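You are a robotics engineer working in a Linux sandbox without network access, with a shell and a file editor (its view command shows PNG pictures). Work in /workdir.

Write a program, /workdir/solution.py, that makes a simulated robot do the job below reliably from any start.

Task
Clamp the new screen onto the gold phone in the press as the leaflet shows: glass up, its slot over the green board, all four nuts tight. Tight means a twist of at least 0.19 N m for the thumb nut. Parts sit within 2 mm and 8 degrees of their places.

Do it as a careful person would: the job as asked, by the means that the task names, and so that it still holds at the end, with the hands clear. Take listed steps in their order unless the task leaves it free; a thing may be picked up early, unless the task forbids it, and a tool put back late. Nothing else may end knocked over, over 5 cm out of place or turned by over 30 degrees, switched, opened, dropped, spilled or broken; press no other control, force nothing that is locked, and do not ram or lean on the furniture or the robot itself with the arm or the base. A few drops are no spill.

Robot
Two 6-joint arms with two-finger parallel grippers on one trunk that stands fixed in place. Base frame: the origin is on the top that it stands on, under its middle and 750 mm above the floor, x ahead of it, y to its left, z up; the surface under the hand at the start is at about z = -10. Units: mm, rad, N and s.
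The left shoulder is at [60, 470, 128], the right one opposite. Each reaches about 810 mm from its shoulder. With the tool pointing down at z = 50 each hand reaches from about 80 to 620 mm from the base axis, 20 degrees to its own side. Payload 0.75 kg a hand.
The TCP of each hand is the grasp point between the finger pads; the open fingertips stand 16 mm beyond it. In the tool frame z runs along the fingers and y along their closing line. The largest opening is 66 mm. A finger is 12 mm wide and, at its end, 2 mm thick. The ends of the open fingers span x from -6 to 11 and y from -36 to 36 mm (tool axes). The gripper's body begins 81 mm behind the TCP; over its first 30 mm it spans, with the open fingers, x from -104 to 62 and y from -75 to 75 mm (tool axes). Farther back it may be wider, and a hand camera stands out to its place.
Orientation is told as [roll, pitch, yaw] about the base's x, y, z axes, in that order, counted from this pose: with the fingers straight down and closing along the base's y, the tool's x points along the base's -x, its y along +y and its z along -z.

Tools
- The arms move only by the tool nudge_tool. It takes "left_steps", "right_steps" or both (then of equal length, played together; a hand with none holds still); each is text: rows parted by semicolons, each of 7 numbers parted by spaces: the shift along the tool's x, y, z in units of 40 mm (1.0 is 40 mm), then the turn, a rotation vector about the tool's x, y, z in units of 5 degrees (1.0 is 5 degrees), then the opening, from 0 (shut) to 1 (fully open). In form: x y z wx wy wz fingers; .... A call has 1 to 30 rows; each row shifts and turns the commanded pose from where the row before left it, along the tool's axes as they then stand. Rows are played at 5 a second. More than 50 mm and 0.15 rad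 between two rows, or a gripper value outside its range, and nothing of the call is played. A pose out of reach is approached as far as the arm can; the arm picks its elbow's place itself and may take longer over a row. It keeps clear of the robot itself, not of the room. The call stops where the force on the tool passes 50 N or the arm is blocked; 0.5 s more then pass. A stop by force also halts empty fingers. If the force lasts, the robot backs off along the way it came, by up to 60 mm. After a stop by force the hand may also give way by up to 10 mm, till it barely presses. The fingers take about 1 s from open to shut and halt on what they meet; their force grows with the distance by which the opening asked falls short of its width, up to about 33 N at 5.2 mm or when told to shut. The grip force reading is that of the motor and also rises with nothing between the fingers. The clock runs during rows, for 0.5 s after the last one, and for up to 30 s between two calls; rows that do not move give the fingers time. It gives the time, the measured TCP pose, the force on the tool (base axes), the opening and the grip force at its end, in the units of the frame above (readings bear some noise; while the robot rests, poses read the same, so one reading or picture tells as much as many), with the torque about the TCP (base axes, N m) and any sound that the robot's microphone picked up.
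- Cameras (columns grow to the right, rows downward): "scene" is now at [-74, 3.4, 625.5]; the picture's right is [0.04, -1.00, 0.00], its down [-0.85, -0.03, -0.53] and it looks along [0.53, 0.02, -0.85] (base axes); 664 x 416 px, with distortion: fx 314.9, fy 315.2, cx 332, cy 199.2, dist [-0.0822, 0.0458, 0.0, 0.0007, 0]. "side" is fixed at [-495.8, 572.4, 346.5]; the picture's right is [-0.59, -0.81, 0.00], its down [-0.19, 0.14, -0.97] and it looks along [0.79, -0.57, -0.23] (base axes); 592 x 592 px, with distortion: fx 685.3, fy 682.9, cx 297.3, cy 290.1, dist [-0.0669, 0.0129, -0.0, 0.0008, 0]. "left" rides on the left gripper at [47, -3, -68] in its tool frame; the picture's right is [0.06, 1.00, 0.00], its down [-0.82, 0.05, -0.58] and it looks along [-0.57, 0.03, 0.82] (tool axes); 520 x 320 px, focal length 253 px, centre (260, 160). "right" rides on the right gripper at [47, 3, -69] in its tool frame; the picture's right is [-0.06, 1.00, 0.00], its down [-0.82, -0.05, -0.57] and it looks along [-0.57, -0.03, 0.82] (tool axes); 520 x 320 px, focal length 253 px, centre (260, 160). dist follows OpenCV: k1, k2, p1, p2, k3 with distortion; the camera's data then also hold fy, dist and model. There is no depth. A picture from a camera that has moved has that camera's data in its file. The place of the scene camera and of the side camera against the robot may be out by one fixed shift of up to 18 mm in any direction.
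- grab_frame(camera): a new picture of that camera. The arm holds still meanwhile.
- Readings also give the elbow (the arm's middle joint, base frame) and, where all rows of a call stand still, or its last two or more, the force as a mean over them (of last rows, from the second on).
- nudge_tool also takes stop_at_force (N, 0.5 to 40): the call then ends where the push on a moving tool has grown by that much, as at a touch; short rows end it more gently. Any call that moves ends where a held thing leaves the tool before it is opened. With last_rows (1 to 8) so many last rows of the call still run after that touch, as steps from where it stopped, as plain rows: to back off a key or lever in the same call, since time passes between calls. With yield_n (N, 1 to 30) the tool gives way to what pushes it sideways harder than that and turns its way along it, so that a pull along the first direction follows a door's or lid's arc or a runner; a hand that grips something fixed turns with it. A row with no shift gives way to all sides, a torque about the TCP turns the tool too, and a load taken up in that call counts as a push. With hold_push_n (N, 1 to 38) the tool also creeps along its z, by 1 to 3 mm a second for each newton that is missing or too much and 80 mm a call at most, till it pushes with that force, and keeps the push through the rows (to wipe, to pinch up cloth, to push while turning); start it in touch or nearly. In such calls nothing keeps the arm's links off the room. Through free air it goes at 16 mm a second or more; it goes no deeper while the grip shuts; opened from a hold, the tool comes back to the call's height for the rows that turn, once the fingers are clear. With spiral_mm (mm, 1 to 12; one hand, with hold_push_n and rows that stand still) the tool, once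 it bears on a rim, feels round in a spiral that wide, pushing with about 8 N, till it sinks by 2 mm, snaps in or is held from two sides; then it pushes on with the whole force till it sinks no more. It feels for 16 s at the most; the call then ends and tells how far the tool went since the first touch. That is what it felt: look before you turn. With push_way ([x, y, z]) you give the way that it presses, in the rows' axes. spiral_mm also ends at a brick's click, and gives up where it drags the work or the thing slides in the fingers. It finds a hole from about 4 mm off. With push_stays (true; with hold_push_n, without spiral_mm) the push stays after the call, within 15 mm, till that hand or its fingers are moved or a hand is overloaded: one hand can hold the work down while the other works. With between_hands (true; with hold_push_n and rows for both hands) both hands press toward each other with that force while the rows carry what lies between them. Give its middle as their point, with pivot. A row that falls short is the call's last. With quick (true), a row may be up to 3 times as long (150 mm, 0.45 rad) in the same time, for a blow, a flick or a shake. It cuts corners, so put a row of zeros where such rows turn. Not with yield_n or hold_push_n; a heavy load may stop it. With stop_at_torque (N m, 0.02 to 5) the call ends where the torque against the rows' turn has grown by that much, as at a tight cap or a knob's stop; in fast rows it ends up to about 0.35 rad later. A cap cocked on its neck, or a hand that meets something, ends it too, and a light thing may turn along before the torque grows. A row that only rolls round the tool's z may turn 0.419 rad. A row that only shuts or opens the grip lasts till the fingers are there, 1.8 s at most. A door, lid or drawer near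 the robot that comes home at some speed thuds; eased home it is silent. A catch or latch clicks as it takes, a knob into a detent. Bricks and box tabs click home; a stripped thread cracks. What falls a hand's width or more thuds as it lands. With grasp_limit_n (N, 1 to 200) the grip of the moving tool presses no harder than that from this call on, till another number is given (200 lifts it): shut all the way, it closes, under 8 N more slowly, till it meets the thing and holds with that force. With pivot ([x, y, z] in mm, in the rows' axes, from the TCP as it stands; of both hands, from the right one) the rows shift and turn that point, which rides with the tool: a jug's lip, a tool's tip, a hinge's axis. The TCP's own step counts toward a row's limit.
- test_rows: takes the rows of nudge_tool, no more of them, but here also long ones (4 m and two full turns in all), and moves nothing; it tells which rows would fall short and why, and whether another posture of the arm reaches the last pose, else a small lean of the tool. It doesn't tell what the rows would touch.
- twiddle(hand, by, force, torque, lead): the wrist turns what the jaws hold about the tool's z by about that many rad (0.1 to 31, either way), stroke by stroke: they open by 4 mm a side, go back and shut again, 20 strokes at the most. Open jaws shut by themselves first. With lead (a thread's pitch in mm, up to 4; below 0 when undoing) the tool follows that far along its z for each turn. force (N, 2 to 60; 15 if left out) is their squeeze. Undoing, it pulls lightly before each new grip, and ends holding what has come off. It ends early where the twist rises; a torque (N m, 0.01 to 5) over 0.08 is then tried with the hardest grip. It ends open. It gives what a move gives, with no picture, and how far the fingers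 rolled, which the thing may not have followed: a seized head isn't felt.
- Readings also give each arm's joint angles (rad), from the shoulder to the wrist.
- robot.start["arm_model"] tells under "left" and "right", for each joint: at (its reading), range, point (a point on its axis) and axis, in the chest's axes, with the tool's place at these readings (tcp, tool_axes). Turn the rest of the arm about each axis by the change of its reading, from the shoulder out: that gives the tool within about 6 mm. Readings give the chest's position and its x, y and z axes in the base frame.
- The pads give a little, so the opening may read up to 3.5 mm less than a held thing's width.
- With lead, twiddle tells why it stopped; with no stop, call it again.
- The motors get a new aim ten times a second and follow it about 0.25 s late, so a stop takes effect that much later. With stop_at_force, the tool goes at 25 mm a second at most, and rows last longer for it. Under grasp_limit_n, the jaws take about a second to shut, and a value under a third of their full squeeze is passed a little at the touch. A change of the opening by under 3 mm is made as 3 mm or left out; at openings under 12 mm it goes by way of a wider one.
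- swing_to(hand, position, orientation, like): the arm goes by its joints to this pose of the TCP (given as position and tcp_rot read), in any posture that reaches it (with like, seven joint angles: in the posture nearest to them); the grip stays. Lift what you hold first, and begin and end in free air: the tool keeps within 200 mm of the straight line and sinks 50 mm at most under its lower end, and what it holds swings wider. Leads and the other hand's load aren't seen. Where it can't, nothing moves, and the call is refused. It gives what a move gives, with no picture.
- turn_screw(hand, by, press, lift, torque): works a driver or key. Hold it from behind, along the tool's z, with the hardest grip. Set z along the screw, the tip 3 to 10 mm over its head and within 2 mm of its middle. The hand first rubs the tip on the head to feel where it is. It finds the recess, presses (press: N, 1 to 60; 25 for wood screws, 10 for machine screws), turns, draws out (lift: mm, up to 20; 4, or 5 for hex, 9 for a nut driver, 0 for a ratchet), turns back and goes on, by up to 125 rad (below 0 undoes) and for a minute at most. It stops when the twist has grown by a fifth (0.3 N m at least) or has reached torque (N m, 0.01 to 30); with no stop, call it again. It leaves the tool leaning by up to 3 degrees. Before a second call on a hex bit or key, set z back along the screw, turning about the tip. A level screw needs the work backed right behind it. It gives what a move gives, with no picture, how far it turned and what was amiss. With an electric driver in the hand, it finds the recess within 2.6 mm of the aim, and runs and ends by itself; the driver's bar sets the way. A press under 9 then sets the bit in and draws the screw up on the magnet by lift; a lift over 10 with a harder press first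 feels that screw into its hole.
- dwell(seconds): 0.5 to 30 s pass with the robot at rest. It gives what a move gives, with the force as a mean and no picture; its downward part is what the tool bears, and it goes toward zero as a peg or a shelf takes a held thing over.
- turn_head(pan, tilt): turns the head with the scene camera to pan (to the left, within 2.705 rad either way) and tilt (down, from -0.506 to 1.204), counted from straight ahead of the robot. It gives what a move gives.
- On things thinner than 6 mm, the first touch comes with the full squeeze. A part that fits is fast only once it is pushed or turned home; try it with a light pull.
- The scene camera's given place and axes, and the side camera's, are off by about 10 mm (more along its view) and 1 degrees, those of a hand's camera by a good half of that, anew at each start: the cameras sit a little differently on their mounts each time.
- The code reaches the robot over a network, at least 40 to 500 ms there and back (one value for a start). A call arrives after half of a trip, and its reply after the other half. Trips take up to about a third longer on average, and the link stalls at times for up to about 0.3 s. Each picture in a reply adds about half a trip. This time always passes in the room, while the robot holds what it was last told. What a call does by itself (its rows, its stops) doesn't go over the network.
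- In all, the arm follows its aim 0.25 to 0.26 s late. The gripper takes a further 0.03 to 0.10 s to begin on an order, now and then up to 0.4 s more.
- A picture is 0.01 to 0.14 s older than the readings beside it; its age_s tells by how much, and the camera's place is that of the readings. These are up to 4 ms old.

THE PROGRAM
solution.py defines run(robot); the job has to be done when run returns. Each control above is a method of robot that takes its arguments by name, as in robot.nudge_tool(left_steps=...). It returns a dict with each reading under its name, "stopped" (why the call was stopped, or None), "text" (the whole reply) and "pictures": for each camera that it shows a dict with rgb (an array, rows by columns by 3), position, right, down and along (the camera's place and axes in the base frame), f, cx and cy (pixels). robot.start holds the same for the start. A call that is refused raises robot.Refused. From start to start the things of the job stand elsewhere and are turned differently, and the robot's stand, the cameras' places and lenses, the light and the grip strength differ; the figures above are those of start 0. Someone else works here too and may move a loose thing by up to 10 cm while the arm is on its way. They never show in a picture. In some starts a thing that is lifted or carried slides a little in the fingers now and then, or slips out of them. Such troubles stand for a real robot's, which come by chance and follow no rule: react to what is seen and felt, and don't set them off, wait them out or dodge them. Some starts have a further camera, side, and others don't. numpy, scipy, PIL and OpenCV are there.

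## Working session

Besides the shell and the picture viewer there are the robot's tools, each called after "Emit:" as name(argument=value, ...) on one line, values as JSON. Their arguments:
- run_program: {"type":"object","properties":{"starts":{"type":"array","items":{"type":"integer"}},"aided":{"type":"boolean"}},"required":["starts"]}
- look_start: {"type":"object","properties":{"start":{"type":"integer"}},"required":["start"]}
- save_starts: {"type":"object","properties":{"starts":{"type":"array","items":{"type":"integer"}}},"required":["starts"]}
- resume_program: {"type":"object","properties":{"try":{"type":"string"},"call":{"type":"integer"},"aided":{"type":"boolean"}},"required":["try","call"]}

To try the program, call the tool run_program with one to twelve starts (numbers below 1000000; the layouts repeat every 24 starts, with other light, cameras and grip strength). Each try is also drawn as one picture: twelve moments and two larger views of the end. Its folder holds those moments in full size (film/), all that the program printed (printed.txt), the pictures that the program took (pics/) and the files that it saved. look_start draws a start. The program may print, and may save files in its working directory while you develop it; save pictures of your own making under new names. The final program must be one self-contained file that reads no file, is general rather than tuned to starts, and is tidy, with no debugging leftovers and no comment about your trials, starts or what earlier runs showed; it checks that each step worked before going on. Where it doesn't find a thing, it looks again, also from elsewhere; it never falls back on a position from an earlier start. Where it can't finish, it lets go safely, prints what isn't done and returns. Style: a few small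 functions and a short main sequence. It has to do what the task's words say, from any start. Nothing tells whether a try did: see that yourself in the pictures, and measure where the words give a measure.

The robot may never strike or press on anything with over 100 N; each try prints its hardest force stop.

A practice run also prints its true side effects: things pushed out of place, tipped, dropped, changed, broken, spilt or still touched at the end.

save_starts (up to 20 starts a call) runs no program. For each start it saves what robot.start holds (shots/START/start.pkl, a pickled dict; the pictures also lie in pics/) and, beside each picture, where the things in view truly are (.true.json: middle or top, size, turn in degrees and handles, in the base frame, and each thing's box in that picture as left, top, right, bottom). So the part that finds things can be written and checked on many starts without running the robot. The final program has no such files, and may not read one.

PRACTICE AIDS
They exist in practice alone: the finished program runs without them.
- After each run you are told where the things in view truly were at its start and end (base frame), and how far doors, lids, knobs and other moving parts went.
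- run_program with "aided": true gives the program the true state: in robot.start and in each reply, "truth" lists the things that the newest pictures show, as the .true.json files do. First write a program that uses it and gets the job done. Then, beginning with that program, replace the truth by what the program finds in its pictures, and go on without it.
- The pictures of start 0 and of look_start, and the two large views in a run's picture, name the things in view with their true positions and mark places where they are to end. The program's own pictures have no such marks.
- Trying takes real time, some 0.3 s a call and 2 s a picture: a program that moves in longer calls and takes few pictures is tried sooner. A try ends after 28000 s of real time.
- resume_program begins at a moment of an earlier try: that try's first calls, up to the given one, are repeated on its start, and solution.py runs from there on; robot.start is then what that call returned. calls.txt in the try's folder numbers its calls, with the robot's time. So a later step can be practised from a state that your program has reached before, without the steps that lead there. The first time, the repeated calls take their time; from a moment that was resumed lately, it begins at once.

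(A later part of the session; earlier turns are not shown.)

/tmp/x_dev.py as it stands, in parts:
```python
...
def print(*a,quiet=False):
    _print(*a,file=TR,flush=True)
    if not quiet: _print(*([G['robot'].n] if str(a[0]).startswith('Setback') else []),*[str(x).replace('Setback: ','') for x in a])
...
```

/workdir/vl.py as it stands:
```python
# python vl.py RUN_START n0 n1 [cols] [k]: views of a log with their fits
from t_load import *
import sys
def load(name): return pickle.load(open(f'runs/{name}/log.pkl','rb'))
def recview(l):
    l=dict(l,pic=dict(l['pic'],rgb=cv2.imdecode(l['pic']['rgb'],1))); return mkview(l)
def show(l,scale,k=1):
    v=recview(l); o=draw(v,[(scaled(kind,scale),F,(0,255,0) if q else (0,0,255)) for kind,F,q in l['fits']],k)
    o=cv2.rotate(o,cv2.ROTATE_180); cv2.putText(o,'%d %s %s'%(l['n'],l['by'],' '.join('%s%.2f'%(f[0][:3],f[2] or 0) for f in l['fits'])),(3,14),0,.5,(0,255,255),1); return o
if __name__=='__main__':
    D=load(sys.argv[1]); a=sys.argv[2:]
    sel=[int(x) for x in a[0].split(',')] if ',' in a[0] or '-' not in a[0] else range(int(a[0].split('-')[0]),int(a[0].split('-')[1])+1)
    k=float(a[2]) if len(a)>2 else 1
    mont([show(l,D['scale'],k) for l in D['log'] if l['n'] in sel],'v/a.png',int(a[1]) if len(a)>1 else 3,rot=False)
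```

```bash
cd /workdir && cp -r src src_ctx9 && ls runs | tail -20 && for s in 28 30 31 32 33 34 35 42 46; do echo "== $s"; grep -E "^step (1[6-9]|2[0-9])|TIGHT|HOLD|Setback|^end" runs/042_start$s/trace.txt | sed 's/  */ /g' | cut -c1-130 | awk '/step 20/{f=1} f' | grep -v "^step"; done | head -150
```

```text
040_start33
040_start34
040_start35
040_start36
040_start42
040_start46
041_start34
042_start25
042_start28
042_start29
042_start30
042_start31
042_start32
042_start33
042_start34
042_start35
042_start36
042_start42
042_start46
043_start34
== 28
 1126 HOLD left [224.5 -0.4 8.2] [-0.7 0.4 0.6] 12.2 t 1780 1522.5
 1183 HOLD left [224.5 -0.4 8.2] [-0.7 0.4 0.6] 12.2 t 2124 1605.3
 1245 HOLD left [297. -3.4 7.7] [0.5 0.3 0.8] 14.2 t 2540 1719.1
 1300 HOLD left [297. -3.4 7.7] [0.5 0.3 0.8] 14.2 t 2876 1801.3
 1350 HOLD left [297. -3.4 7.7] [0.5 0.3 0.8] 14.2 t 3234 1890.7
 1375 TIGHT 3.04
 1377 HOLD left [297. -3.4 7.7] [0.5 0.3 0.8] 14.2 t 3394 1926.5
 1394 TIGHT 1.6400000000000001
 1396 HOLD left [297. -3.4 7.7] [0.5 0.3 0.8] 14.2 t 3494 1948.5
 1409 TIGHT 0.2
 1420 HOLD left [200.2 3.1 7.6] [-0.5 0.3 0.8] 13.3 t 3619 1997.7
 1440 TIGHT 1.8399999999999999
 1442 HOLD left [200.2 3.1 7.6] [-0.5 0.3 0.8] 13.3 t 3722 2024.9
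 1467 TIGHT 2.41
 1469 HOLD left [200.2 3.1 7.6] [-0.5 0.3 0.8] 13.3 t 3837 2057.3
Setback: a nut is not where it was.
 1485 HOLD left [298.3 -16.4 7.8] [0.4 0.7 0.6] 13.8 t 3914 2107.3
 1498 TIGHT 0.2
 1500 HOLD left [298.3 -16.4 7.8] [0.4 0.7 0.6] 13.8 t 3987 2126.4
 1514 TIGHT 0.2
 1516 HOLD left [298.3 -16.4 7.8] [0.4 0.7 0.6] 13.8 t 4055 2148.4
 1538 TIGHT 0.995
end: fitted 20 call 1551 t 4202 cpu 187 pa1.8 pl1.5 wa1.2 T3.0 T1.6 T0.2 T1.8 T2.4 T0.2 T0.2 T1.0
== 30
 1292 HOLD left [327.4 3.5 11.6] [0.4 0.7 0.6] 14.9 t 2440 2294.8
 1349 HOLD left [327.4 3.5 11.6] [0.4 0.7 0.6] 14.9 t 2727 2377.3
 1412 HOLD right [333.9 -73.2 12.5] [ 0.7 -0.4 0.6] 14.0 t 3063 2488.7
 1470 HOLD right [333.9 -73.2 12.5] [ 0.7 -0.4 0.6] 14.0 t 3414 2573.2
 1521 HOLD right [333.9 -73.2 12.5] [ 0.7 -0.4 0.6] 14.0 t 3723 2652.5
 1565 TIGHT 9.08
 1567 HOLD right [333.9 -73.2 12.5] [ 0.7 -0.4 0.6] 14.0 t 4018 2710.1
 1626 TIGHT 11.139999999999999
 1628 HOLD right [333.9 -73.2 12.5] [ 0.7 -0.4 0.6] 14.0 t 4404 2786.0
 1655 TIGHT 1.9649999999999999
 1657 HOLD right [333.9 -73.2 12.5] [ 0.7 -0.4 0.6] 14.0 t 4657 2823.2
 1681 TIGHT 3.54
 1683 HOLD right [333.9 -73.2 12.5] [ 0.7 -0.4 0.6] 14.0 t 4917 2856.3
 1700 TIGHT 2.44
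 1702 HOLD right [333.9 -73.2 12.5] [ 0.7 -0.4 0.6] 14.0 t 5122 2882.0
 1739 TIGHT 4.569999999999999
 1741 HOLD right [333.9 -73.2 12.5] [ 0.7 -0.4 0.6] 14.0 t 5458 2927.2
 1760 TIGHT 1.58
 1762 HOLD right [333.9 -73.2 12.5] [ 0.7 -0.4 0.6] 14.0 t 5615 2954.8
Setback: a nut is not where it was.
 1777 HOLD left [332.9 4.2 11.4] [0.4 0.7 0.6] 13.3 t 5736 2998.7
 1815 TIGHT 9.759999999999998
 1817 HOLD left [332.9 4.2 11.4] [0.4 0.7 0.6] 13.3 t 6127 3052.3
 1853 TIGHT 9.2
 1855 HOLD left [332.9 4.2 11.4] [0.4 0.7 0.6] 13.3 t 6562 3105.6
 1869 TIGHT 0.71
 1880 HOLD right [332.6 -72.2 12.6] [ 0.6 -0.4 0.7] 13.9 t 6794 3159.1
 1894 TIGHT 0.6550000000000001
 1896 HOLD right [332.6 -72.2 12.6] [ 0.6 -0.4 0.7] 13.9 t 6949 3181.0
 1910 TIGHT 0.48500000000000004
end: fitted 20 call 1922 t 7135 cpu 315 sc1.8 pa1.3 pl1.8 T9.1 T11.1 T2.0 T3.5 T2.4 T4.6 T1.6 T9.8 T9.2 T0.7 T0.7 T0.5
== 31
 2358 HOLD left [242.2 -1.2 16.2] [-0.7 0.4 0.6] 12.9 t 2632 2412.6
 2415 HOLD left [242.2 -1.2 16.2] [-0.7 0.4 0.6] 12.9 t 3021 2510.6
 2480 HOLD left [335.5 -15.8 17.8] [0.4 0.7 0.6] 14.2 t 3502 2648.7
 2531 HOLD left [335.5 -15.8 17.8] [0.4 0.7 0.6] 14.2 t 3897 2742.2
 2584 HOLD left [335.5 -15.8 17.8] [0.4 0.7 0.6] 14.2 t 4257 2842.7
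 2609 TIGHT 4.194999999999999
 2611 HOLD left [335.5 -15.8 17.8] [0.4 0.7 0.6] 14.2 t 4485 2886.6
 2648 TIGHT 6.109999999999999
 2650 HOLD left [335.5 -15.8 17.8] [0.4 0.7 0.6] 14.2 t 4790 2944.7
 2665 TIGHT 0.8300000000000001
 2667 HOLD left [335.5 -15.8 17.8] [0.4 0.7 0.6] 14.2 t 4954 2971.6
 2694 TIGHT 3.1799999999999997
 2705 HOLD left [240.8 0.7 16.5] [-0.7 0.4 0.5] 14.6 t 5210 3048.4
 2726 TIGHT 2.8950000000000005
 2728 HOLD left [240.8 0.7 16.5] [-0.7 0.4 0.5] 14.6 t 5335 3083.4
 2746 TIGHT 0.2
 2748 HOLD left [240.8 0.7 16.5] [-0.7 0.4 0.5] 14.6 t 5430 3111.2
 2762 TIGHT 0.2
 2773 HOLD left [337.1 -15.2 18. ] [0.4 0.7 0.6] 14.2 t 5597 3177.9
 2787 TIGHT 0.2
end: fitted 20 call 2800 t 5753 cpu 323 pa1.3 pl2.9 ba2.1 wa1.6 wa2.2 T4.2 T6.1 T0.8 T3.2 T2.9 T0.2 T0.2 T0.2
== 32
 936 HOLD left [325.2 44.8 13.3] [0.4 0.7 0.6] 14.2 t 1640 1497.4
Setback: the fingers lost a nut.
 1000 HOLD left [322. 48.5 13.6] [0.4 0.7 0.6] 14.1 t 2035 1621.4
 1055 HOLD left [322. 48.5 13.6] [0.4 0.7 0.6] 14.1 t 2402 1709.9
 1083 HOLD right [312.3 -87.1 12.4] [-0. -0.8 0.6] 11.9 t 2572 1774.2
 1142 HOLD right [312.3 -87.1 12.4] [-0. -0.8 0.6] 11.9 t 2947 1866.6
 1201 HOLD right [312.3 -87.1 12.4] [-0. -0.8 0.6] 11.9 t 3350 1959.6
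 1249 TIGHT 12.225
 1251 HOLD right [312.3 -87.1 12.4] [-0. -0.8 0.6] 11.9 t 3745 2032.1
Setback: a nut is not where it was.
 1267 HOLD left [339.4 32.6 13.1] [-0. 0.8 0.6] 13.0 t 3971 2086.1
 1325 TIGHT 13.490000000000002
 1327 HOLD left [339.4 32.6 13.1] [-0. 0.8 0.6] 13.0 t 4576 2169.4
 1385 TIGHT 12.579999999999998
 1396 HOLD left [255.6 54.9 12.4] [-0.7 0.4 0.6] 13.5 t 5258 2287.0
 1456 TIGHT 9.889999999999997
 1458 HOLD left [255.6 54.9 12.4] [-0.7 0.4 0.6] 13.5 t 5941 2368.9
Setback: a nut is not where it was.
 1474 HOLD left [259.8 57.9 12.8] [-0. 0.8 0.6] 11.1 t 6050 2420.6
 1489 TIGHT 0.815
 1491 HOLD left [259.8 57.9 12.8] [-0. 0.8 0.6] 11.1 t 6161 2445.0
 1506 TIGHT 0.2
 1516 HOLD right [ 269.7 -105.4 11.9] [ 0.3 -0.5 0.8] 14.0 t 6322 2502.1
 1534 TIGHT 0.9400000000000001
end: fitted 20 call 1546 t 6506 cpu 166 pa1.8 T12.2 T13.5 T12.6 T9.9 T0.8 T0.2 T0.9
== 33
 901 HOLD left [219.6 -33.9 11.6] [-0.5 0.3 0.8] 13.4 t 1451 1245.8
 954 HOLD left [219.6 -33.9 11.6] [-0.5 0.3 0.8] 13.4 t 1755 1333.5
 1014 HOLD left [319.8 -38.2 11.9] [0.3 0.5 0.8] 14.4 t 2262 1454.1
 1071 HOLD left [319.8 -38.2 11.9] [0.3 0.5 0.8] 14.4 t 2802 1546.2
 1127 HOLD left [319.8 -38.2 11.9] [0.3 0.5 0.8] 14.4 t 3217 1638.2
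 1154 TIGHT 3.704999999999999
 1156 HOLD left [319.8 -38.2 11.9] [0.3 0.5 0.8] 14.4 t 3447 1677.8
 1178 TIGHT 4.03
 1180 HOLD left [319.8 -38.2 11.9] [0.3 0.5 0.8] 14.4 t 3685 1710.5
 1196 TIGHT 0.6699999999999999
 1198 HOLD left [319.8 -38.2 11.9] [0.3 0.5 0.8] 14.4 t 3831 1735.7
 1229 TIGHT 2.4800000000000004
 1241 HOLD left [221.5 -33.8 12. ] [-0.7 0.4 0.6] 13.4 t 4054 1811.7
 1260 TIGHT 2.775
 1262 HOLD left [221.5 -33.8 12. ] [-0.7 0.4 0.6] 13.4 t 4175 1841.4
 1279 TIGHT 0.8300000000000001
 1281 HOLD left [221.5 -33.8 12. ] [-0.7 0.4 0.6] 13.4 t 4260 1865.0
 1298 TIGHT 0.595
 1309 HOLD left [318.9 -40.7 12.5] [0.4 0.7 0.6] 13.0 t 4422 1925.0
 1328 TIGHT 0.34
end: fitted 19 call 1341 t 4595 cpu 118 ph1.7 sc1.4 T3.7 T4.0 T0.7 T2.5 T2.8 T0.8 T0.6 T0.3
== 34
 855 HOLD left [334.8 105.3 10.7] [0.2 0.3 0.9] 14.1 t 1470 1255.0
 920 HOLD right [257.1 -42. 11.3] [-0.7 -0.4 0.6] 13.5 t 1951 1386.4
Setback: a nut is not where it was.
 937 HOLD right [339.8 -52.9 9.7] [ 0. -0.6 0.8] 11.6 t 2054 1440.7
 996 HOLD right [339.8 -52.9 9.7] [ 0. -0.6 0.8] 11.6 t 2436 1531.2
 1061 HOLD left [242.1 92.3 9.9] [-0.2 0.3 0.9] 12.9 t 2824 1660.1
 1120 HOLD left [242.1 92.3 9.9] [-0.2 0.3 0.9] 12.9 t 3199 1751.5
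 1176 TIGHT 6.800000000000001
 1185 HOLD left [331.8 96.9 11. ] [0.3 0.5 0.8] 12.7 t 3592 1857.3
 1219 TIGHT 6.9049999999999985
 1221 HOLD left [331.8 96.9 11. ] [0.3 0.5 0.8] 12.7 t 3826 1907.6
Setback: a nut is not where it was.
 1237 HOLD right [236.7 -50.7 10.9] [ 0.4 -0.7 0.6] 14.4 t 3916 1956.1
 1272 TIGHT 8.44
 1274 HOLD right [236.7 -50.7 10.9] [ 0.4 -0.7 0.6] 14.4 t 4104 2009.0
 1304 TIGHT 6.17
 1306 HOLD right [236.7 -50.7 10.9] [ 0.4 -0.7 0.6] 14.4 t 4295 2057.3
 1320 TIGHT 0.2
 1331 HOLD left [334.5 85.1 13.1] [-0. 0.9 0.5] 13.4 t 4439 2114.3
 1347 TIGHT 0.2
 1349 HOLD left [334.5 85.1 13.1] [-0. 0.9 0.5] 13.4 t 4471 2139.2
 1368 TIGHT 0.2
end: fitted 20 call 1381 t 4528 cpu 119 wa1.3 T6.8 T6.9 T8.4 T6.2 T0.2 T0.2 T0.2
```

```bash
cd /workdir && for s in 28 30 31 32 33 34 35 42 46; do grep -m1 "^survey" runs/042_start$s/trace.txt | cut -c1-60; done; ./tt 042_start30 1521 1910 | grep -E "swivel|TIGHT|turn" | awk '{ if ($2=="swivel") printf "%s(%s) ", $7,$3; else if ($2=="turn") printf "[%s] ", $7; else print "\n" $0 }' | cut -c1-1200
```

```text
survey 87 s 1.046 [242.4 -78.7  -8.9] [ 634. -728.] -5.7  21
survey 87 s 0.949 [257.4 -41.6  -3.1] [ 771. -644.] 3.0  21
survey 87 s 1.036 [276.  -84.7   0. ] [ 700. -695.] -1.7  21
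survey 87 s 0.944 [280.5 -23.5  -2.9] [ 766. -600.] 3.2  21
survey 89 s 1.077 [ 263.2 -116.9   -5.5] [ 678. -745.] -2.7 
survey 89 s 0.957 [288.8  29.3  -4.8] [ 779. -537.] 5.4  21
survey 89 s 0.975 [290.  -53.9  -0.4] [ 676. -704.] -5.9  21
survey 89 s 0.963 [305.5 -10.7  -4.6] [ 704. -645.] -2.4  21
survey 89 s 1.072 [290.4   9.6  -8.5] [ 744. -593.] 0.7  21
[-0.08] [0.1] 0.17(0.20) 0.16(0.66) 0.17(0.69) 0.19(0.66) 0.16(0.60) 0.16(0.69) 0.16(0.69) 0.09(0.69) [-0.07] [0.09] 0.17(0.20) 0.18(0.63) 0.17(0.60) 0.22(0.63) 0.21(0.48) 0.24(0.51) 0.28(0.42) 0.35(0.30) 0.34(0.14) 0.33(0.14) 0.65(0.15) 
 1565 TIGHT 9.08
[-0.13] [0.14] 0.18(0.20) 0.16(0.77) 0.14(0.80) 0.17(0.80) 0.16(0.80) [-0.11] [0.16] 0.13(0.20) 0.15(0.80) 0.12(0.80) [-0.1] [0.09] 0.12(0.20) 0.13(0.80) 0.17(0.80) 0.14(0.67) 0.14(0.77) 0.23(0.77) 0.21(0.49) 0.33(0.55) [-0.09] [0.1] 0.3(0.20) 0.34(0.29) 0.39(0.16) 0.39(0.14) 0.45(0.14) 
 1626 TIGHT 11.139999999999999
[-0.11] [0.12] 0.12(0.20) 0.43(0.80) [-0.11] [0.12] 0.16(0.20) 0.52(0.77) 
 1655 TIGHT 1.9649999999999999
[-0.09] [0.09] 0.18(0.20) 0.18(0.63) 0.2(0.63) 0.23(0.57) 0.28(0.48) 0.35(0.33) 0.25(0.14) 0.35(0.42) 0.52(0.14) 
 1681 TIGHT 3.54
[-0.13] [0.09] 0.12(0.20) 0.15(0.80) 0.19(0.78) 0.49(0.66) 
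 1700 TIGHT 2.44
[-0.11] [0.13] 0.12(0.20) 0.2(0.80) 0.19(0.66) 0.18(0.69) [-0.1] [0.12] 0.19(0.20) 0.2(0.66) [-0.09] [0.14] 0.23(0.20) 0.26(0.55) 0.38(0.46) 0.57(0.14) 
 1739 TIGHT 4.569999999999999
[-0.11] [0.1] 0.16(0.20) 0.19(0.73) 0.46(0.65) 
 1760 TIGHT 1.58
[-0.06] [0.11] 0.12(0.20) 0.2(0.80) 0.22(0.55) 0.2(0.49) 0.26(0.55) 0.17(0.37) 0.24(0.64) 0.13(0.43) 0.18(0.77) [-0.07] [0.11] 0.15(0.20) 0.19(0.72) 0.16(0.60) 0.28(0.69) 0.27(0.33) 0.28(0.36) 0.26(0.33) 0.25(0.39) 0.24(0.42) 0.24(0.45) 0.66(0.45) 
 1815 TIGHT 9.759999999999998
[-0.14] [0.09] 0.13(0.20) 0.18(0.80) 0.09(0.70) 0.17(0.80) 0.16(0.73) 0.15(0.77) 0.16(0.80) [-0.1] [0.12] 0.16(0.20) 0.17(0.75) 0.18(0.72) 0.19(0.69) 0.16(0.66) 0.2(0.75) 0.47(0.63) 
 1853 TIGHT 9.2
[-0.08] [0.04] 0.19(0.20) 0.72(0.51) 
 1869 TIGHT 0.71
[-0.15] [0.16] 0.35(0.20) 0.46(0.32) 0.53(0.14) 
 1894 TIGHT 0.6550000000000001
[-0.09] [0.08] 0.29(0.20) 0.44(0.29) 
 1910 TIGHT 0.48500000000000004
```

```bash
cd /workdir && ls runs/042_start30 runs/042_start30/film; cat runs/042_start30/printed.txt | tail -20; cat t35.py | head -30; cat vm.py
```

```text
runs/042_start30:
calls.txt
film
film.png
log.pkl
pics
printed.txt
solution.py
trace.txt

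runs/042_start30/film:
00_0s.png
01_77s.png
02_133s.png
03_282s.png
04_556s.png
05_865s.png
06_1067s.png
07_1461s.png
08_2002s.png
09_2591s.png
10_2872s.png
11_3230s.png
206 the peg has turned in the fingers.
   329 toppled peg [ 279. -122.] q0.51 right (-0.15, 0) cost 5.3 RELAY [375. -19.]
523 the pad is not in the hand.
587 the pad is not in the hand.
651 the pad is not in the hand.
715 the pad is not in the hand.
779 the pad is not in the hand.
843 the pad is not in the hand.
1765 a nut is not where it was.
The screen is clamped and all four nuts are tight.
end: fitted 20 call 1922 t 7135 cpu 315 sc1.8 pa1.3 pl1.8 T9.1 T11.1 T2.0 T3.5 T2.4 T4.6 T1.6 T9.8 T9.2 T0.7 T0.7 T0.5
# python t35.py RUN a b cols: rectified top views of the press over time
from vl import *
D=load(sys.argv[1]); a,b=int(sys.argv[2]),int(sys.argv[3]); s=D['scale']; P=None; out=[]; z=float(sys.argv[5]) if len(sys.argv)>5 else 30
for l in D['log']:
    for k,F,q in l['fits']:
        if k=='press' and q: P=F
    if P is not None and a<=l['n']<=b:
        v=recview(l); F=P@pose((0,0,z*s))
        if (v.read(v.free,v.pixels(apply(F,block(range(-70,71,20),range(-50,51,20),0))))>.9).mean()>.3:
            X,Y=np.meshgrid(np.arange(-95,95,1.),np.arange(70,-70,-1.))
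            im=np.uint8(np.clip(v.read(v.image[...,:3].copy(),v.pixels(apply(F,np.stack([X,Y,0*X],-1)*s)))-12,0,255))[...,::-1].copy()
            cv2.putText(im,'%d %s'%(l['n'],l['by'][:7]),(2,12),0,.45,(0,255,255),1); out.append(im)
mont(out,'v/a.png',int(sys.argv[4]),rot=False)
# python vm.py cols k RUN:n,n RUN:n,n : views of several logs
from vl import *
out=[]
for a in sys.argv[3:]:
    r,ns=a.split(':'); D=load(r); sel=[]
    for x in ns.split(','): sel+=list(range(int(x.split('-')[0]),int(x.split('-')[-1])+1))
    out+=[show(l,D['scale'],float(sys.argv[2])) for l in D['log'] if l['n'] in sel]
mont(out,'v/a.png',int(sys.argv[1]),rot=False)
```

```bash
cd /workdir && cat vl.py | head -40; rm -f v/a.png; python t35.py 042_start30 880 1922 6 30
```

```text
# python vl.py RUN_START n0 n1 [cols] [k]: views of a log with their fits
from t_load import *
import sys
def load(name): return pickle.load(open(f'runs/{name}/log.pkl','rb'))
def recview(l):
    l=dict(l,pic=dict(l['pic'],rgb=cv2.imdecode(l['pic']['rgb'],1))); return mkview(l)
def show(l,scale,k=1):
    v=recview(l); o=draw(v,[(scaled(kind,scale),F,(0,255,0) if q else (0,0,255)) for kind,F,q in l['fits']],k)
    o=cv2.rotate(o,cv2.ROTATE_180); cv2.putText(o,'%d %s %s'%(l['n'],l['by'],' '.join('%s%.2f'%(f[0][:3],f[2] or 0) for f in l['fits'])),(3,14),0,.5,(0,255,255),1); return o
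if __name__=='__main__':
    D=load(sys.argv[1]); a=sys.argv[2:]
    sel=[int(x) for x in a[0].split(',')] if ',' in a[0] or '-' not in a[0] else range(int(a[0].split('-')[0]),int(a[0].split('-')[1])+1)
    k=float(a[2]) if len(a)>2 else 1
    mont([show(l,D['scale'],k) for l in D['log'] if l['n'] in sel],'v/a.png',int(a[1]) if len(a)>1 else 3,rot=False)
```

View /workdir/v/a.png

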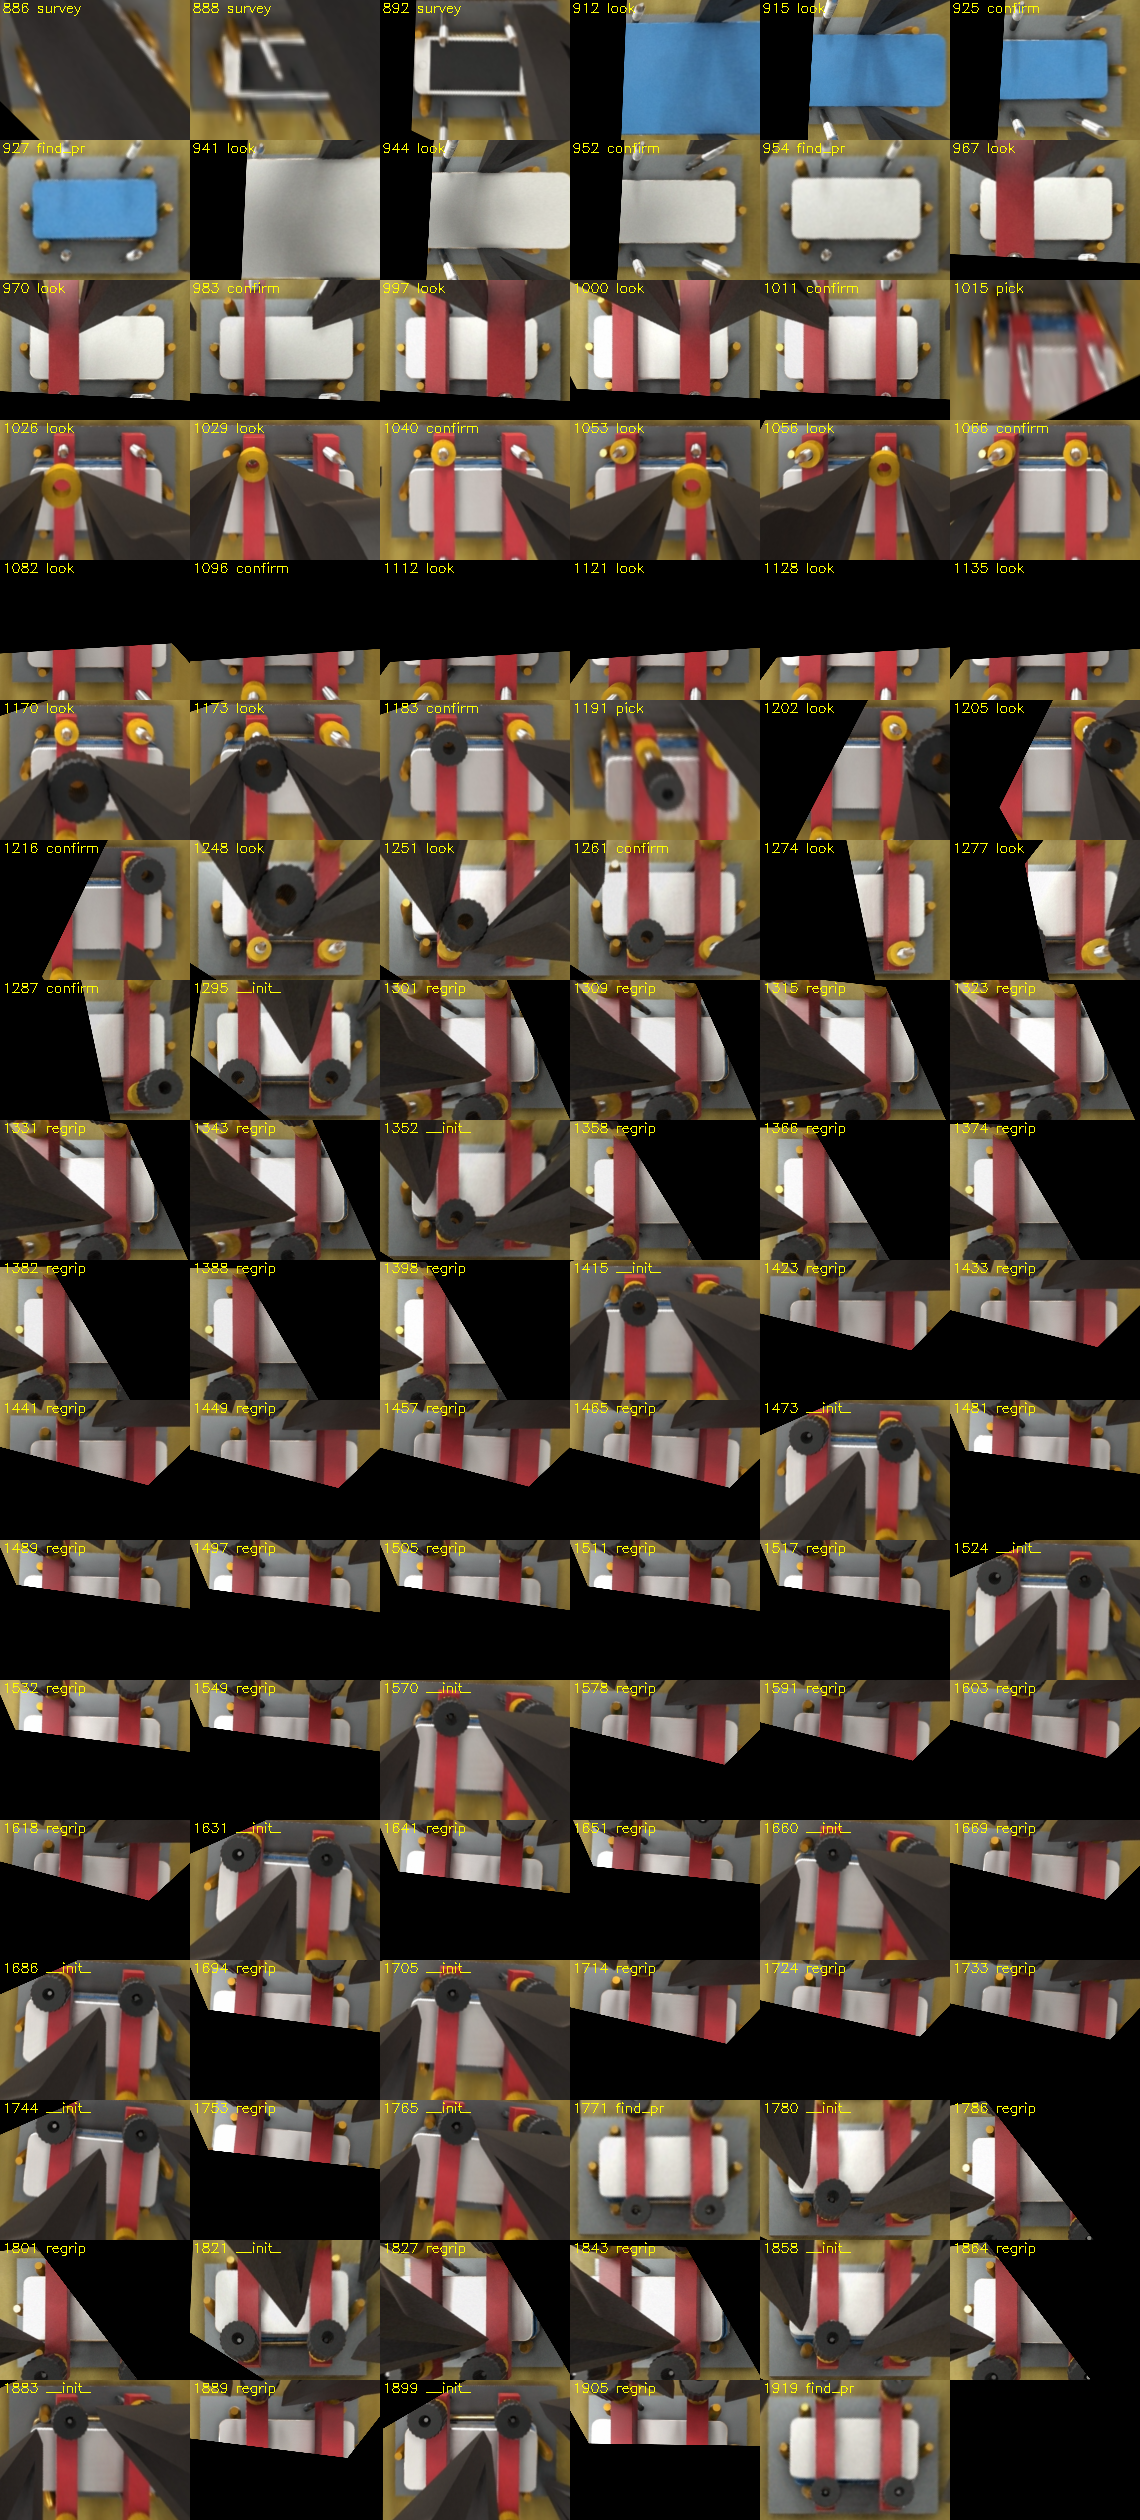

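```bash
cd /workdir && cat > t57.py <<'E'
# net twist curves per tightening
import sys,re
for run in sys.argv[1:]:
    print('==',run); tt=[]; cur=[]; a=0
    for l in open(f'runs/{run}/trace.txt'):
        w=l.replace('[',' ').replace(']',' ').split()
        if len(w)<3: continue
        if w[1]=='turn': tt.append(float(w[6])); cur+=['|']*(bool(cur) and cur[-1]!='|')
        if w[1]=='swivel':
            a+=float(w[2]); cur.append('%.1f:%d'%(a,round(100*(float(w[6])-(tt[-1]-tt[-2])/2)))); xy=w[-2:]
        if w[1]=='TIGHT': print(w[0],xy,' '.join(cur)); cur=[]; a=0
E
python t57.py 042_start{28,32,33,34,42,46}
```

```text
== 042_start28
1375 ['188.4', '-108.7'] 0.2:12 0.7:14 1.2:14 1.7:18 2.1:14 2.5:24 2.7:24 2.9:27 3.0:37
1394 ['193.8', '-44.1'] 0.2:4 1.0:7 1.6:60
1409 ['187.2', '-110.'] 0.2:60
1440 ['286.6', '-121.'] 0.2:8 0.9:16 1.3:24 1.5:22 1.7:34 1.9:32
1467 ['292.7', '-60.'] 0.2:-3 1.0:-1 1.8:15 | 2.0:21 2.3:33 2.4:34
1498 ['185.6', '-111.1'] 0.2:63
1514 ['192.8', '-47.7'] 0.2:57
1538 ['285.', '-124.4'] 0.2:18 0.6:26 0.7:28 0.9:32 1.0:38
== 042_start32
1249 ['239.7', '18.2'] 0.2:8 0.9:2 1.7:3 2.5:3 3.3:1 4.1:2 4.9:6 | 5.1:3 5.9:3 6.7:-4 7.5:0 | 7.7:9 8.3:4 9.1:10 9.7:12 10.3:15 10.7:14 11.2:22 11.5:28 11.6:24 11.8:16 12.2:64
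1325 ['223.6', '-39.8'] 0.2:1 1.0:-2 1.8:-4 2.6:5 | 2.8:9 3.4:-5 4.2:-6 | 4.4:8 5.1:2 5.9:6 6.6:8 7.3:9 7.9:9 8.5:4 9.3:14 | 9.5:4 10.3:0 11.1:2 11.9:10 12.4:12 13.0:22 13.2:29 13.3:29 13.5:40
1385 ['303.', '-64.7'] 0.2:11 0.8:0 1.6:5 2.3:1 3.1:5 3.9:3 4.7:13 5.2:15 | 5.4:9 6.0:2 6.8:8 7.5:8 8.1:8 8.8:6 9.5:12 10.1:16 | 10.2:8 10.9:5 11.6:4 | 11.8:14 12.3:21 12.6:67
1456 ['318.1', '-16.8'] 0.2:2 1.0:-2 | 1.2:1 2.0:-1 2.8:6 3.5:4 4.3:4 5.1:4 5.9:2 | 6.1:2 6.9:1 7.7:1 8.5:0 | 8.7:8 9.3:11 9.9:60
1489 ['290.1', '-69.3'] 0.2:10 0.8:55
1506 ['209.1', '-27.1'] 0.2:36
1534 ['236.3', '26.1'] 0.2:16 0.6:24 0.8:31 0.9:38
== 042_start33
1154 ['208.2', '-149.2'] 0.2:10 0.8:10 1.4:7 2.1:20 2.3:12 2.9:28 3.0:18 3.3:24 3.5:30 3.7:46
1178 ['211.3', '-82.1'] 0.2:4 1.0:4 1.8:5 2.6:8 3.2:14 3.7:25 3.9:29 4.0:36
1196 ['205.', '-149.'] 0.2:28 0.3:19 0.7:43
1229 ['313.', '-156.1'] 0.2:17 0.6:17 1.0:23 1.2:22 1.4:17 1.8:25 | 2.0:24 2.2:26 2.3:26 2.5:23
1260 ['315.', '-90.7'] 0.2:6 0.9:8 1.6:3 2.4:22 2.6:32 2.8:36
1279 ['305.4', '-154.2'] 0.2:9 0.8:37
1298 ['207.5', '-149.4'] 0.2:31 0.3:22 0.6:45
1328 ['211.5', '-83.2'] 0.2:29 0.3:33
== 042_start34
1176 ['333.4', '-18.'] 0.2:1 1.0:1 | 1.2:2 2.0:6 2.7:4 3.5:10 | 3.7:0 4.5:5 5.2:4 | 5.5:4 6.2:11 6.8:47
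1219 ['235.7', '-10.3'] 0.2:11 0.8:6 1.5:1 2.3:2 | 2.5:-1 3.3:8 4.0:5 4.7:8 5.4:11 6.0:16 6.4:22 6.7:22 6.9:66
1272 ['240.', '50.3'] 0.2:4 1.0:8 1.6:6 2.4:12 2.9:-2 3.7:-2 | 3.9:-4 4.7:-1 5.5:-2 6.3:2 7.1:13 7.6:19 7.9:18 8.3:26 8.4:64
1304 ['331.5', '48.6'] 0.2:6 0.9:2 1.7:2 2.5:5 3.3:5 4.0:5 4.8:12 | 5.0:12 5.5:8 6.2:67
1320 ['236.7', '52.1'] 0.2:74
1347 ['232.1', '-7.'] 0.2:52
1368 ['322.7', '-19.3'] 0.2:51
== 042_start42
2137 ['270.8', '13.5'] 0.2:10 0.8:16 1.2:11 1.8:11 2.4:7 3.0:5 3.8:8 4.5:10 5.1:11 | 5.3:3 6.1:11 6.6:16 7.0:10 7.6:8 8.3:19 8.6:25 8.8:79
2178 ['362.6', '10.3'] 0.2:7 0.9:10 1.5:8 2.1:10 2.8:14 3.2:9 3.9:11 4.4:12 5.0:17 | 5.2:13 5.7:20 6.0:19 6.3:21 6.6:17 7.0:81
2194 ['269.7', '13.'] 0.2:68
2241 ['266.8', '-47.1'] 0.2:2 1.0:-2 1.8:0 2.6:2 3.4:4 4.2:2 5.0:4 | 5.2:6 5.9:8 6.6:-2 7.4:9 8.0:12 8.5:16 8.9:29 9.1:26 9.2:44
2276 ['355.', '-53.2'] 0.2:6 0.9:1 1.7:5 2.5:9 3.1:8 3.8:10 4.4:7 5.0:10 | 5.2:14 5.7:13 6.2:55
2292 ['263.5', '-46.5'] 0.2:49
2316 ['267.1', '12.'] 0.2:78
2334 ['359.6', '6.5'] 0.2:57
== 042_start46
1263 ['341.9', '45.1'] 0.2:4 1.0:6 1.7:6 2.4:0 3.2:4 4.0:1 4.8:1 | 5.0:4 5.8:5 6.5:4 7.3:6 8.0:-1 8.8:1 9.6:11 | 9.8:9 10.5:12 11.0:15 11.5:12 12.0:23 12.2:15 12.7:59
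1306 ['239.5', '44.3'] 0.2:8 0.9:5 1.6:12 2.2:10 2.8:8 3.4:11 4.0:10 4.6:14 5.1:11 | 5.3:16 5.7:16 6.1:14 6.6:18 7.0:18 7.3:24 7.5:21 7.7:30 7.8:27 8.0:28 8.1:30
1326 ['341.7', '42.4'] 0.2:30 0.3:70
1386 ['341.5', '-22.8'] 0.2:-2 1.0:6 1.7:-1 2.5:-1 3.3:3 4.1:3 4.9:3 | 5.1:6 5.8:4 6.6:0 7.4:3 8.2:2 9.0:7 9.7:1 | 9.9:5 10.7:1 11.5:5 12.2:16 12.6:25 12.8:29 12.9:39
1429 ['239.5', '-24.'] 0.2:12 0.8:7 1.4:10 2.0:10 2.6:10 3.2:13 3.7:10 4.3:13 4.8:16 | 5.0:14 5.5:19 5.8:17 6.2:17 6.6:13 7.1:14 7.6:14 8.1:17 8.4:21 8.7:25 8.9:27 9.0:33 9.1:35
1446 ['339.4', '-23.3'] 0.2:30 0.3:38
1469 ['342.', '44.4'] 0.2:35
1488 ['239.9', '43.4'] 0.2:20 0.5:32 0.6:34
```

```bash
cd /workdir && ./tt 042_start32 1386 1460 | cut -c1-110
```

```text
 1386 grip 37.1 0.1
 1387 move z110.0 [-0.2 -1.3 0.6 -0.1 -0.2 0.3] F [ 1.3 0.4 -4.7]
step 20 nuts call 1387 t 5130
 1389 move z190.0 [-1.5 1.6 -0.5 1.3 0.3 0.5] F [6.2 2.4 2.2]
 1390 move z86.0 [ -1.8 1.1 -14. 0.1 0.1 0.1] F [-1.4 -0.2 -5.8]
 1393 move z117.7 [ 3.2 0.1 3.6 -0.4 -0.6 0.4] F [ 1.9 -8.8 -1.9]
 1394 move z48.8 [-0.4 1. -0.8 0.2 -0.1 -0.4] F [ 0.2 -1.2 3.8]
 1395 hold_down z13.8 [-0.2 -0.9 1.7 0. -0. -0.1] F [-0.5 -2. 4.7]
 1396 HOLD left [255.6 54.9 12.4] [-0.7 0.4 0.6] 13.5 t 5258 2287.0
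 1397 move z110.0 [ 3.2 -1.8 -6.9 -1.3 0.1 -0.2] F [-5.4 -8.6 -1.9]
 1398 move z81.1 [ 1. -1. -3.9 -0.3 0.2 -0.2] F [ 9.6 14.4 0.5]
 1399 refit nut 0.88 [-4.2 -3.3 -0.2 -0. 0.1 2.2] z58.9
 1400 move z77.4 [-0. 0.3 1. -0. 0.1 0.3] F [ 8.8 13.5 0.8]
 1401 move z55.2 [-0.6 0.1 -0. 0.4 -0.2 -0.3] F [1.7 0.9 3.1]
 1403 grip 37.1 0.0
 1404 turn -2.70 roll -2.68 T -0.13 w 37.1 z55.9 [323.8 -7. ]
 1405 turn 0.10 roll -2.59 T 0.12 w 37.1 z56.0 [323.9 -7.9]
 1406 refit nut 0.55 [-0.1 -0.2 0.1 0.1 -0.1 1.4] z59.0
 1407 move z56.1 [ 0.8 0.3 -0.4 -0.1 0.1 -0. ] F [ 8.6 13.1 0. ]
 1409 trim [-0.8 -0.3] moved [ 0.1 -0.2]
 1410 grip 23.0 32.7
 1411 swivel 0.20 roll -2.40 T 0.14 w 23.0 z55.2 [323.3 -8.8]
 1412 swivel 0.80 roll -1.59 T 0.1 w 23.0 z55.2 [322.2 -11.6]
 1413 grip 38.2 0.0
 1414 turn -1.10 roll -2.67 T -0.12 w 38.2 z58.8 [319.9 -9.3]
 1415 turn 0.10 roll -2.59 T 0.15 w 38.2 z59.0 [320.2 -8.5]
 1416 refit nut 0.60 [-0.6 -1.8 0.2 0.1 -0.1 1. ] z59.1
 1418 trim [-0.3 -3.8] moved [ 0. -1.7]
 1420 trim [-0.2 -1.1] moved [-1.6 -3. ]
 1421 grip 23.0 32.8
 1422 swivel 0.20 roll -2.39 T 0.15 w 23.0 z59.4 [320. -12.2]
 1423 swivel 0.80 roll -1.59 T 0.13 w 23.0 z58.9 [319.7 -11.5]
 1424 swivel 0.80 roll -0.79 T 0.2 w 23.0 z58.9 [319.9 -12.5]
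 1425 swivel 0.70 roll -0.09 T 0.17 w 23.0 z58.8 [321. -12.8]
 1426 swivel 0.80 roll 0.70 T 0.17 w 23.0 z58.7 [321.9 -13.8]
 1427 swivel 0.80 roll 1.49 T 0.18 w 23.0 z58.9 [322.8 -13.8]
 1428 swivel 0.77 roll 2.26 T 0.16 w 23.0 z58.4 [321.8 -14.7]
 1429 grip 38.9 0.1
 1430 move z55.2 [-0.2 -0.9 0.2 -0.1 -0. 0. ] F [1.5 1.5 2.7]
 1432 turn -4.96 roll -2.68 T -0.11 w 38.9 z56.4 [321.8 -14.2]
 1433 turn 0.10 roll -2.60 T 0.1 w 38.9 z56.3 [322.9 -13.3]
 1434 refit nut 0.57 [-0.5 -0.9 -0.4 0.1 -0.1 0.2] z58.7
 1436 trim [-3.2 -0.4] moved [-3.2 -2.2]
 1438 trim [0. 0.9] moved [-0. 0.2]
 1439 grip 23.4 33.2
 1440 swivel 0.20 roll -2.40 T 0.13 w 23.4 z57.0 [322.4 -12.5]
 1441 swivel 0.80 roll -1.59 T 0.12 w 23.4 z57.0 [322.4 -13.7]
 1442 swivel 0.80 roll -0.80 T 0.12 w 23.4 z56.8 [321.6 -14.6]
 1443 swivel 0.80 roll -0.00 T 0.11 w 23.4 z56.5 [320.2 -14.4]
 1444 grip 38.2 0.0
 1445 move z55.2 [ 1.2 1.9 -0.7 0.2 -0.1 0. ] F [ 0.1 -0.4 3.9]
 1447 turn -2.68 roll -2.68 T -0.04 w 38.2 z54.5 [323.2 -8.4]
 1448 turn 0.10 roll -2.60 T 0.09 w 38.2 z54.5 [323. -8.5]
 1449 refit nut 0.58 [-0. -0.2 -0.8 0.1 -0.2 -0.8] z57.9
 1450 move z54.3 [-1.4 0.6 -0.2 0. -0.2 0.5] F [ 7.5 14.3 0. ]
 1452 trim [ 1.4 -0.6] moved [ 0.9 -0. ]
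 1453 grip 23.0 33.2
 1454 swivel 0.20 roll -2.42 T 0.15 w 23.0 z54.1 [322. -12.5]
 1455 swivel 0.65 roll -1.77 T 0.17 w 23.0 z53.9 [321.2 -14.1]
 1456 swivel 0.58 roll -1.20 T 0.67 w 23.0 z54.1 [318.1 -16.8]
 1456 TIGHT 9.889999999999997
 1457 grip 36.7 0.0
 1458 move z110.0 [-0.8 -0.2 2.2 0.3 -0. 0. ] F [ 0.7 1.1 -5.2]
step 20 nuts call 1458 t 5941
 1458 HOLD left [255.6 54.9 12.4] [-0.7 0.4 0.6] 13.5 t 5941 2368.9
 1459 move z110.0 [-2. -0.8 -1.3 -0.1 0.1 0.6] F [ 1.5 2. -2.4]
 1460 move z81.6 [ 1.2 1.2 0.1 -0.1 -0. 0.1] F [-0.2 0.6 2.9]
```

```bash
cd /workdir && rm -f v/a.png && python vm.py 3 0.8 042_start32:1399,1406,1416,1434,1449,1461 && for s in 28 30 31 32 33 34 35 42 46; do awk '/step 20/{f=1} f && /refit nut/{printf "%s ", substr($4,3)}' runs/042_start$s/trace.txt | cut -c1-200; echo; done
```

```text
87 72 65 72 70 73 63 88 72 70 67 65 55 67 82 58 67 63 67 68 62 70 62 63 58 68 65 62 67 70 77 64 72 68 85 72 78 70 72 00 00 95 90 90 70 67 78 63 70 68 

82 68 68 67 72 78 76 77 70 67 80 80 80 68 73 77 73 75 75 00 00 80 72 72 72 73 75 73 72 77 73 73 78 75 72 67 72 77 74 67 77 72 78 73 77 00 57 73 78 00 95 00 83 90 65 75 70 72 67 77 68 75 73 73 73 80 

68 65 57 67 55 63 73 73 62 58 60 00 65 60 77 63 00 00 58 60 58 70 60 58 57 67 67 58 72 77 75 67 58 68 65 60 65 73 63 63 62 77 63 73 63 

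75 62 62 65 60 72 00 95 00 95 88 68 67 67 60 68 00 00 67 68 80 67 62 68 60 70 73 73 68 70 68 72 80 83 80 68 77 77 00 92 90 97 97 70 72 72 70 65 73 67 67 60 77 88 55 60 57 58 00 87 98 98 88 57 67 78 68

75 62 63 60 65 60 58 77 57 00 00 00 00 00 80 57 67 65 68 58 62 78 62 62 70 67 72 75 78 67 70 68 72 65 72 00 00 73 62 77 55 70 70 67 68 

90 78 77 83 67 73 82 00 98 97 90 93 78 78 70 73 00 00 77 82 72 70 63 67 72 78 92 73 73 75 82 73 78 82 80 67 72 77 71 83 78 00 98 87 92 93 88 83 67 82 72 77 75 78 80 82 70 83 

75 82 70 82 80 82 93 77 80 77 82 78 82 80 93 70 60 68 65 72 77 87 73 77 75 73 72 83 85 68 80 75 68 72 78 78 85 85 75 80 83 75 80 88 70 

72 70 62 62 00 90 98 97 83 73 73 67 77 78 77 75 75 72 58 68 68 73 68 80 60 65 63 57 68 85 82 65 57 57 82 68 57 80 72 75 82 58 70 82 78 73 65 75 82 73 70 63 82 68 

77 62 60 65 62 60 67 77 68 65 70 65 67 65 80 72 73 75 65 73 67 78 65 62 60 60 80 67 83 67 63 62 83 63 55 88 67 72 62 64 68 65 62 77 80 65 88 58 83 62 
```

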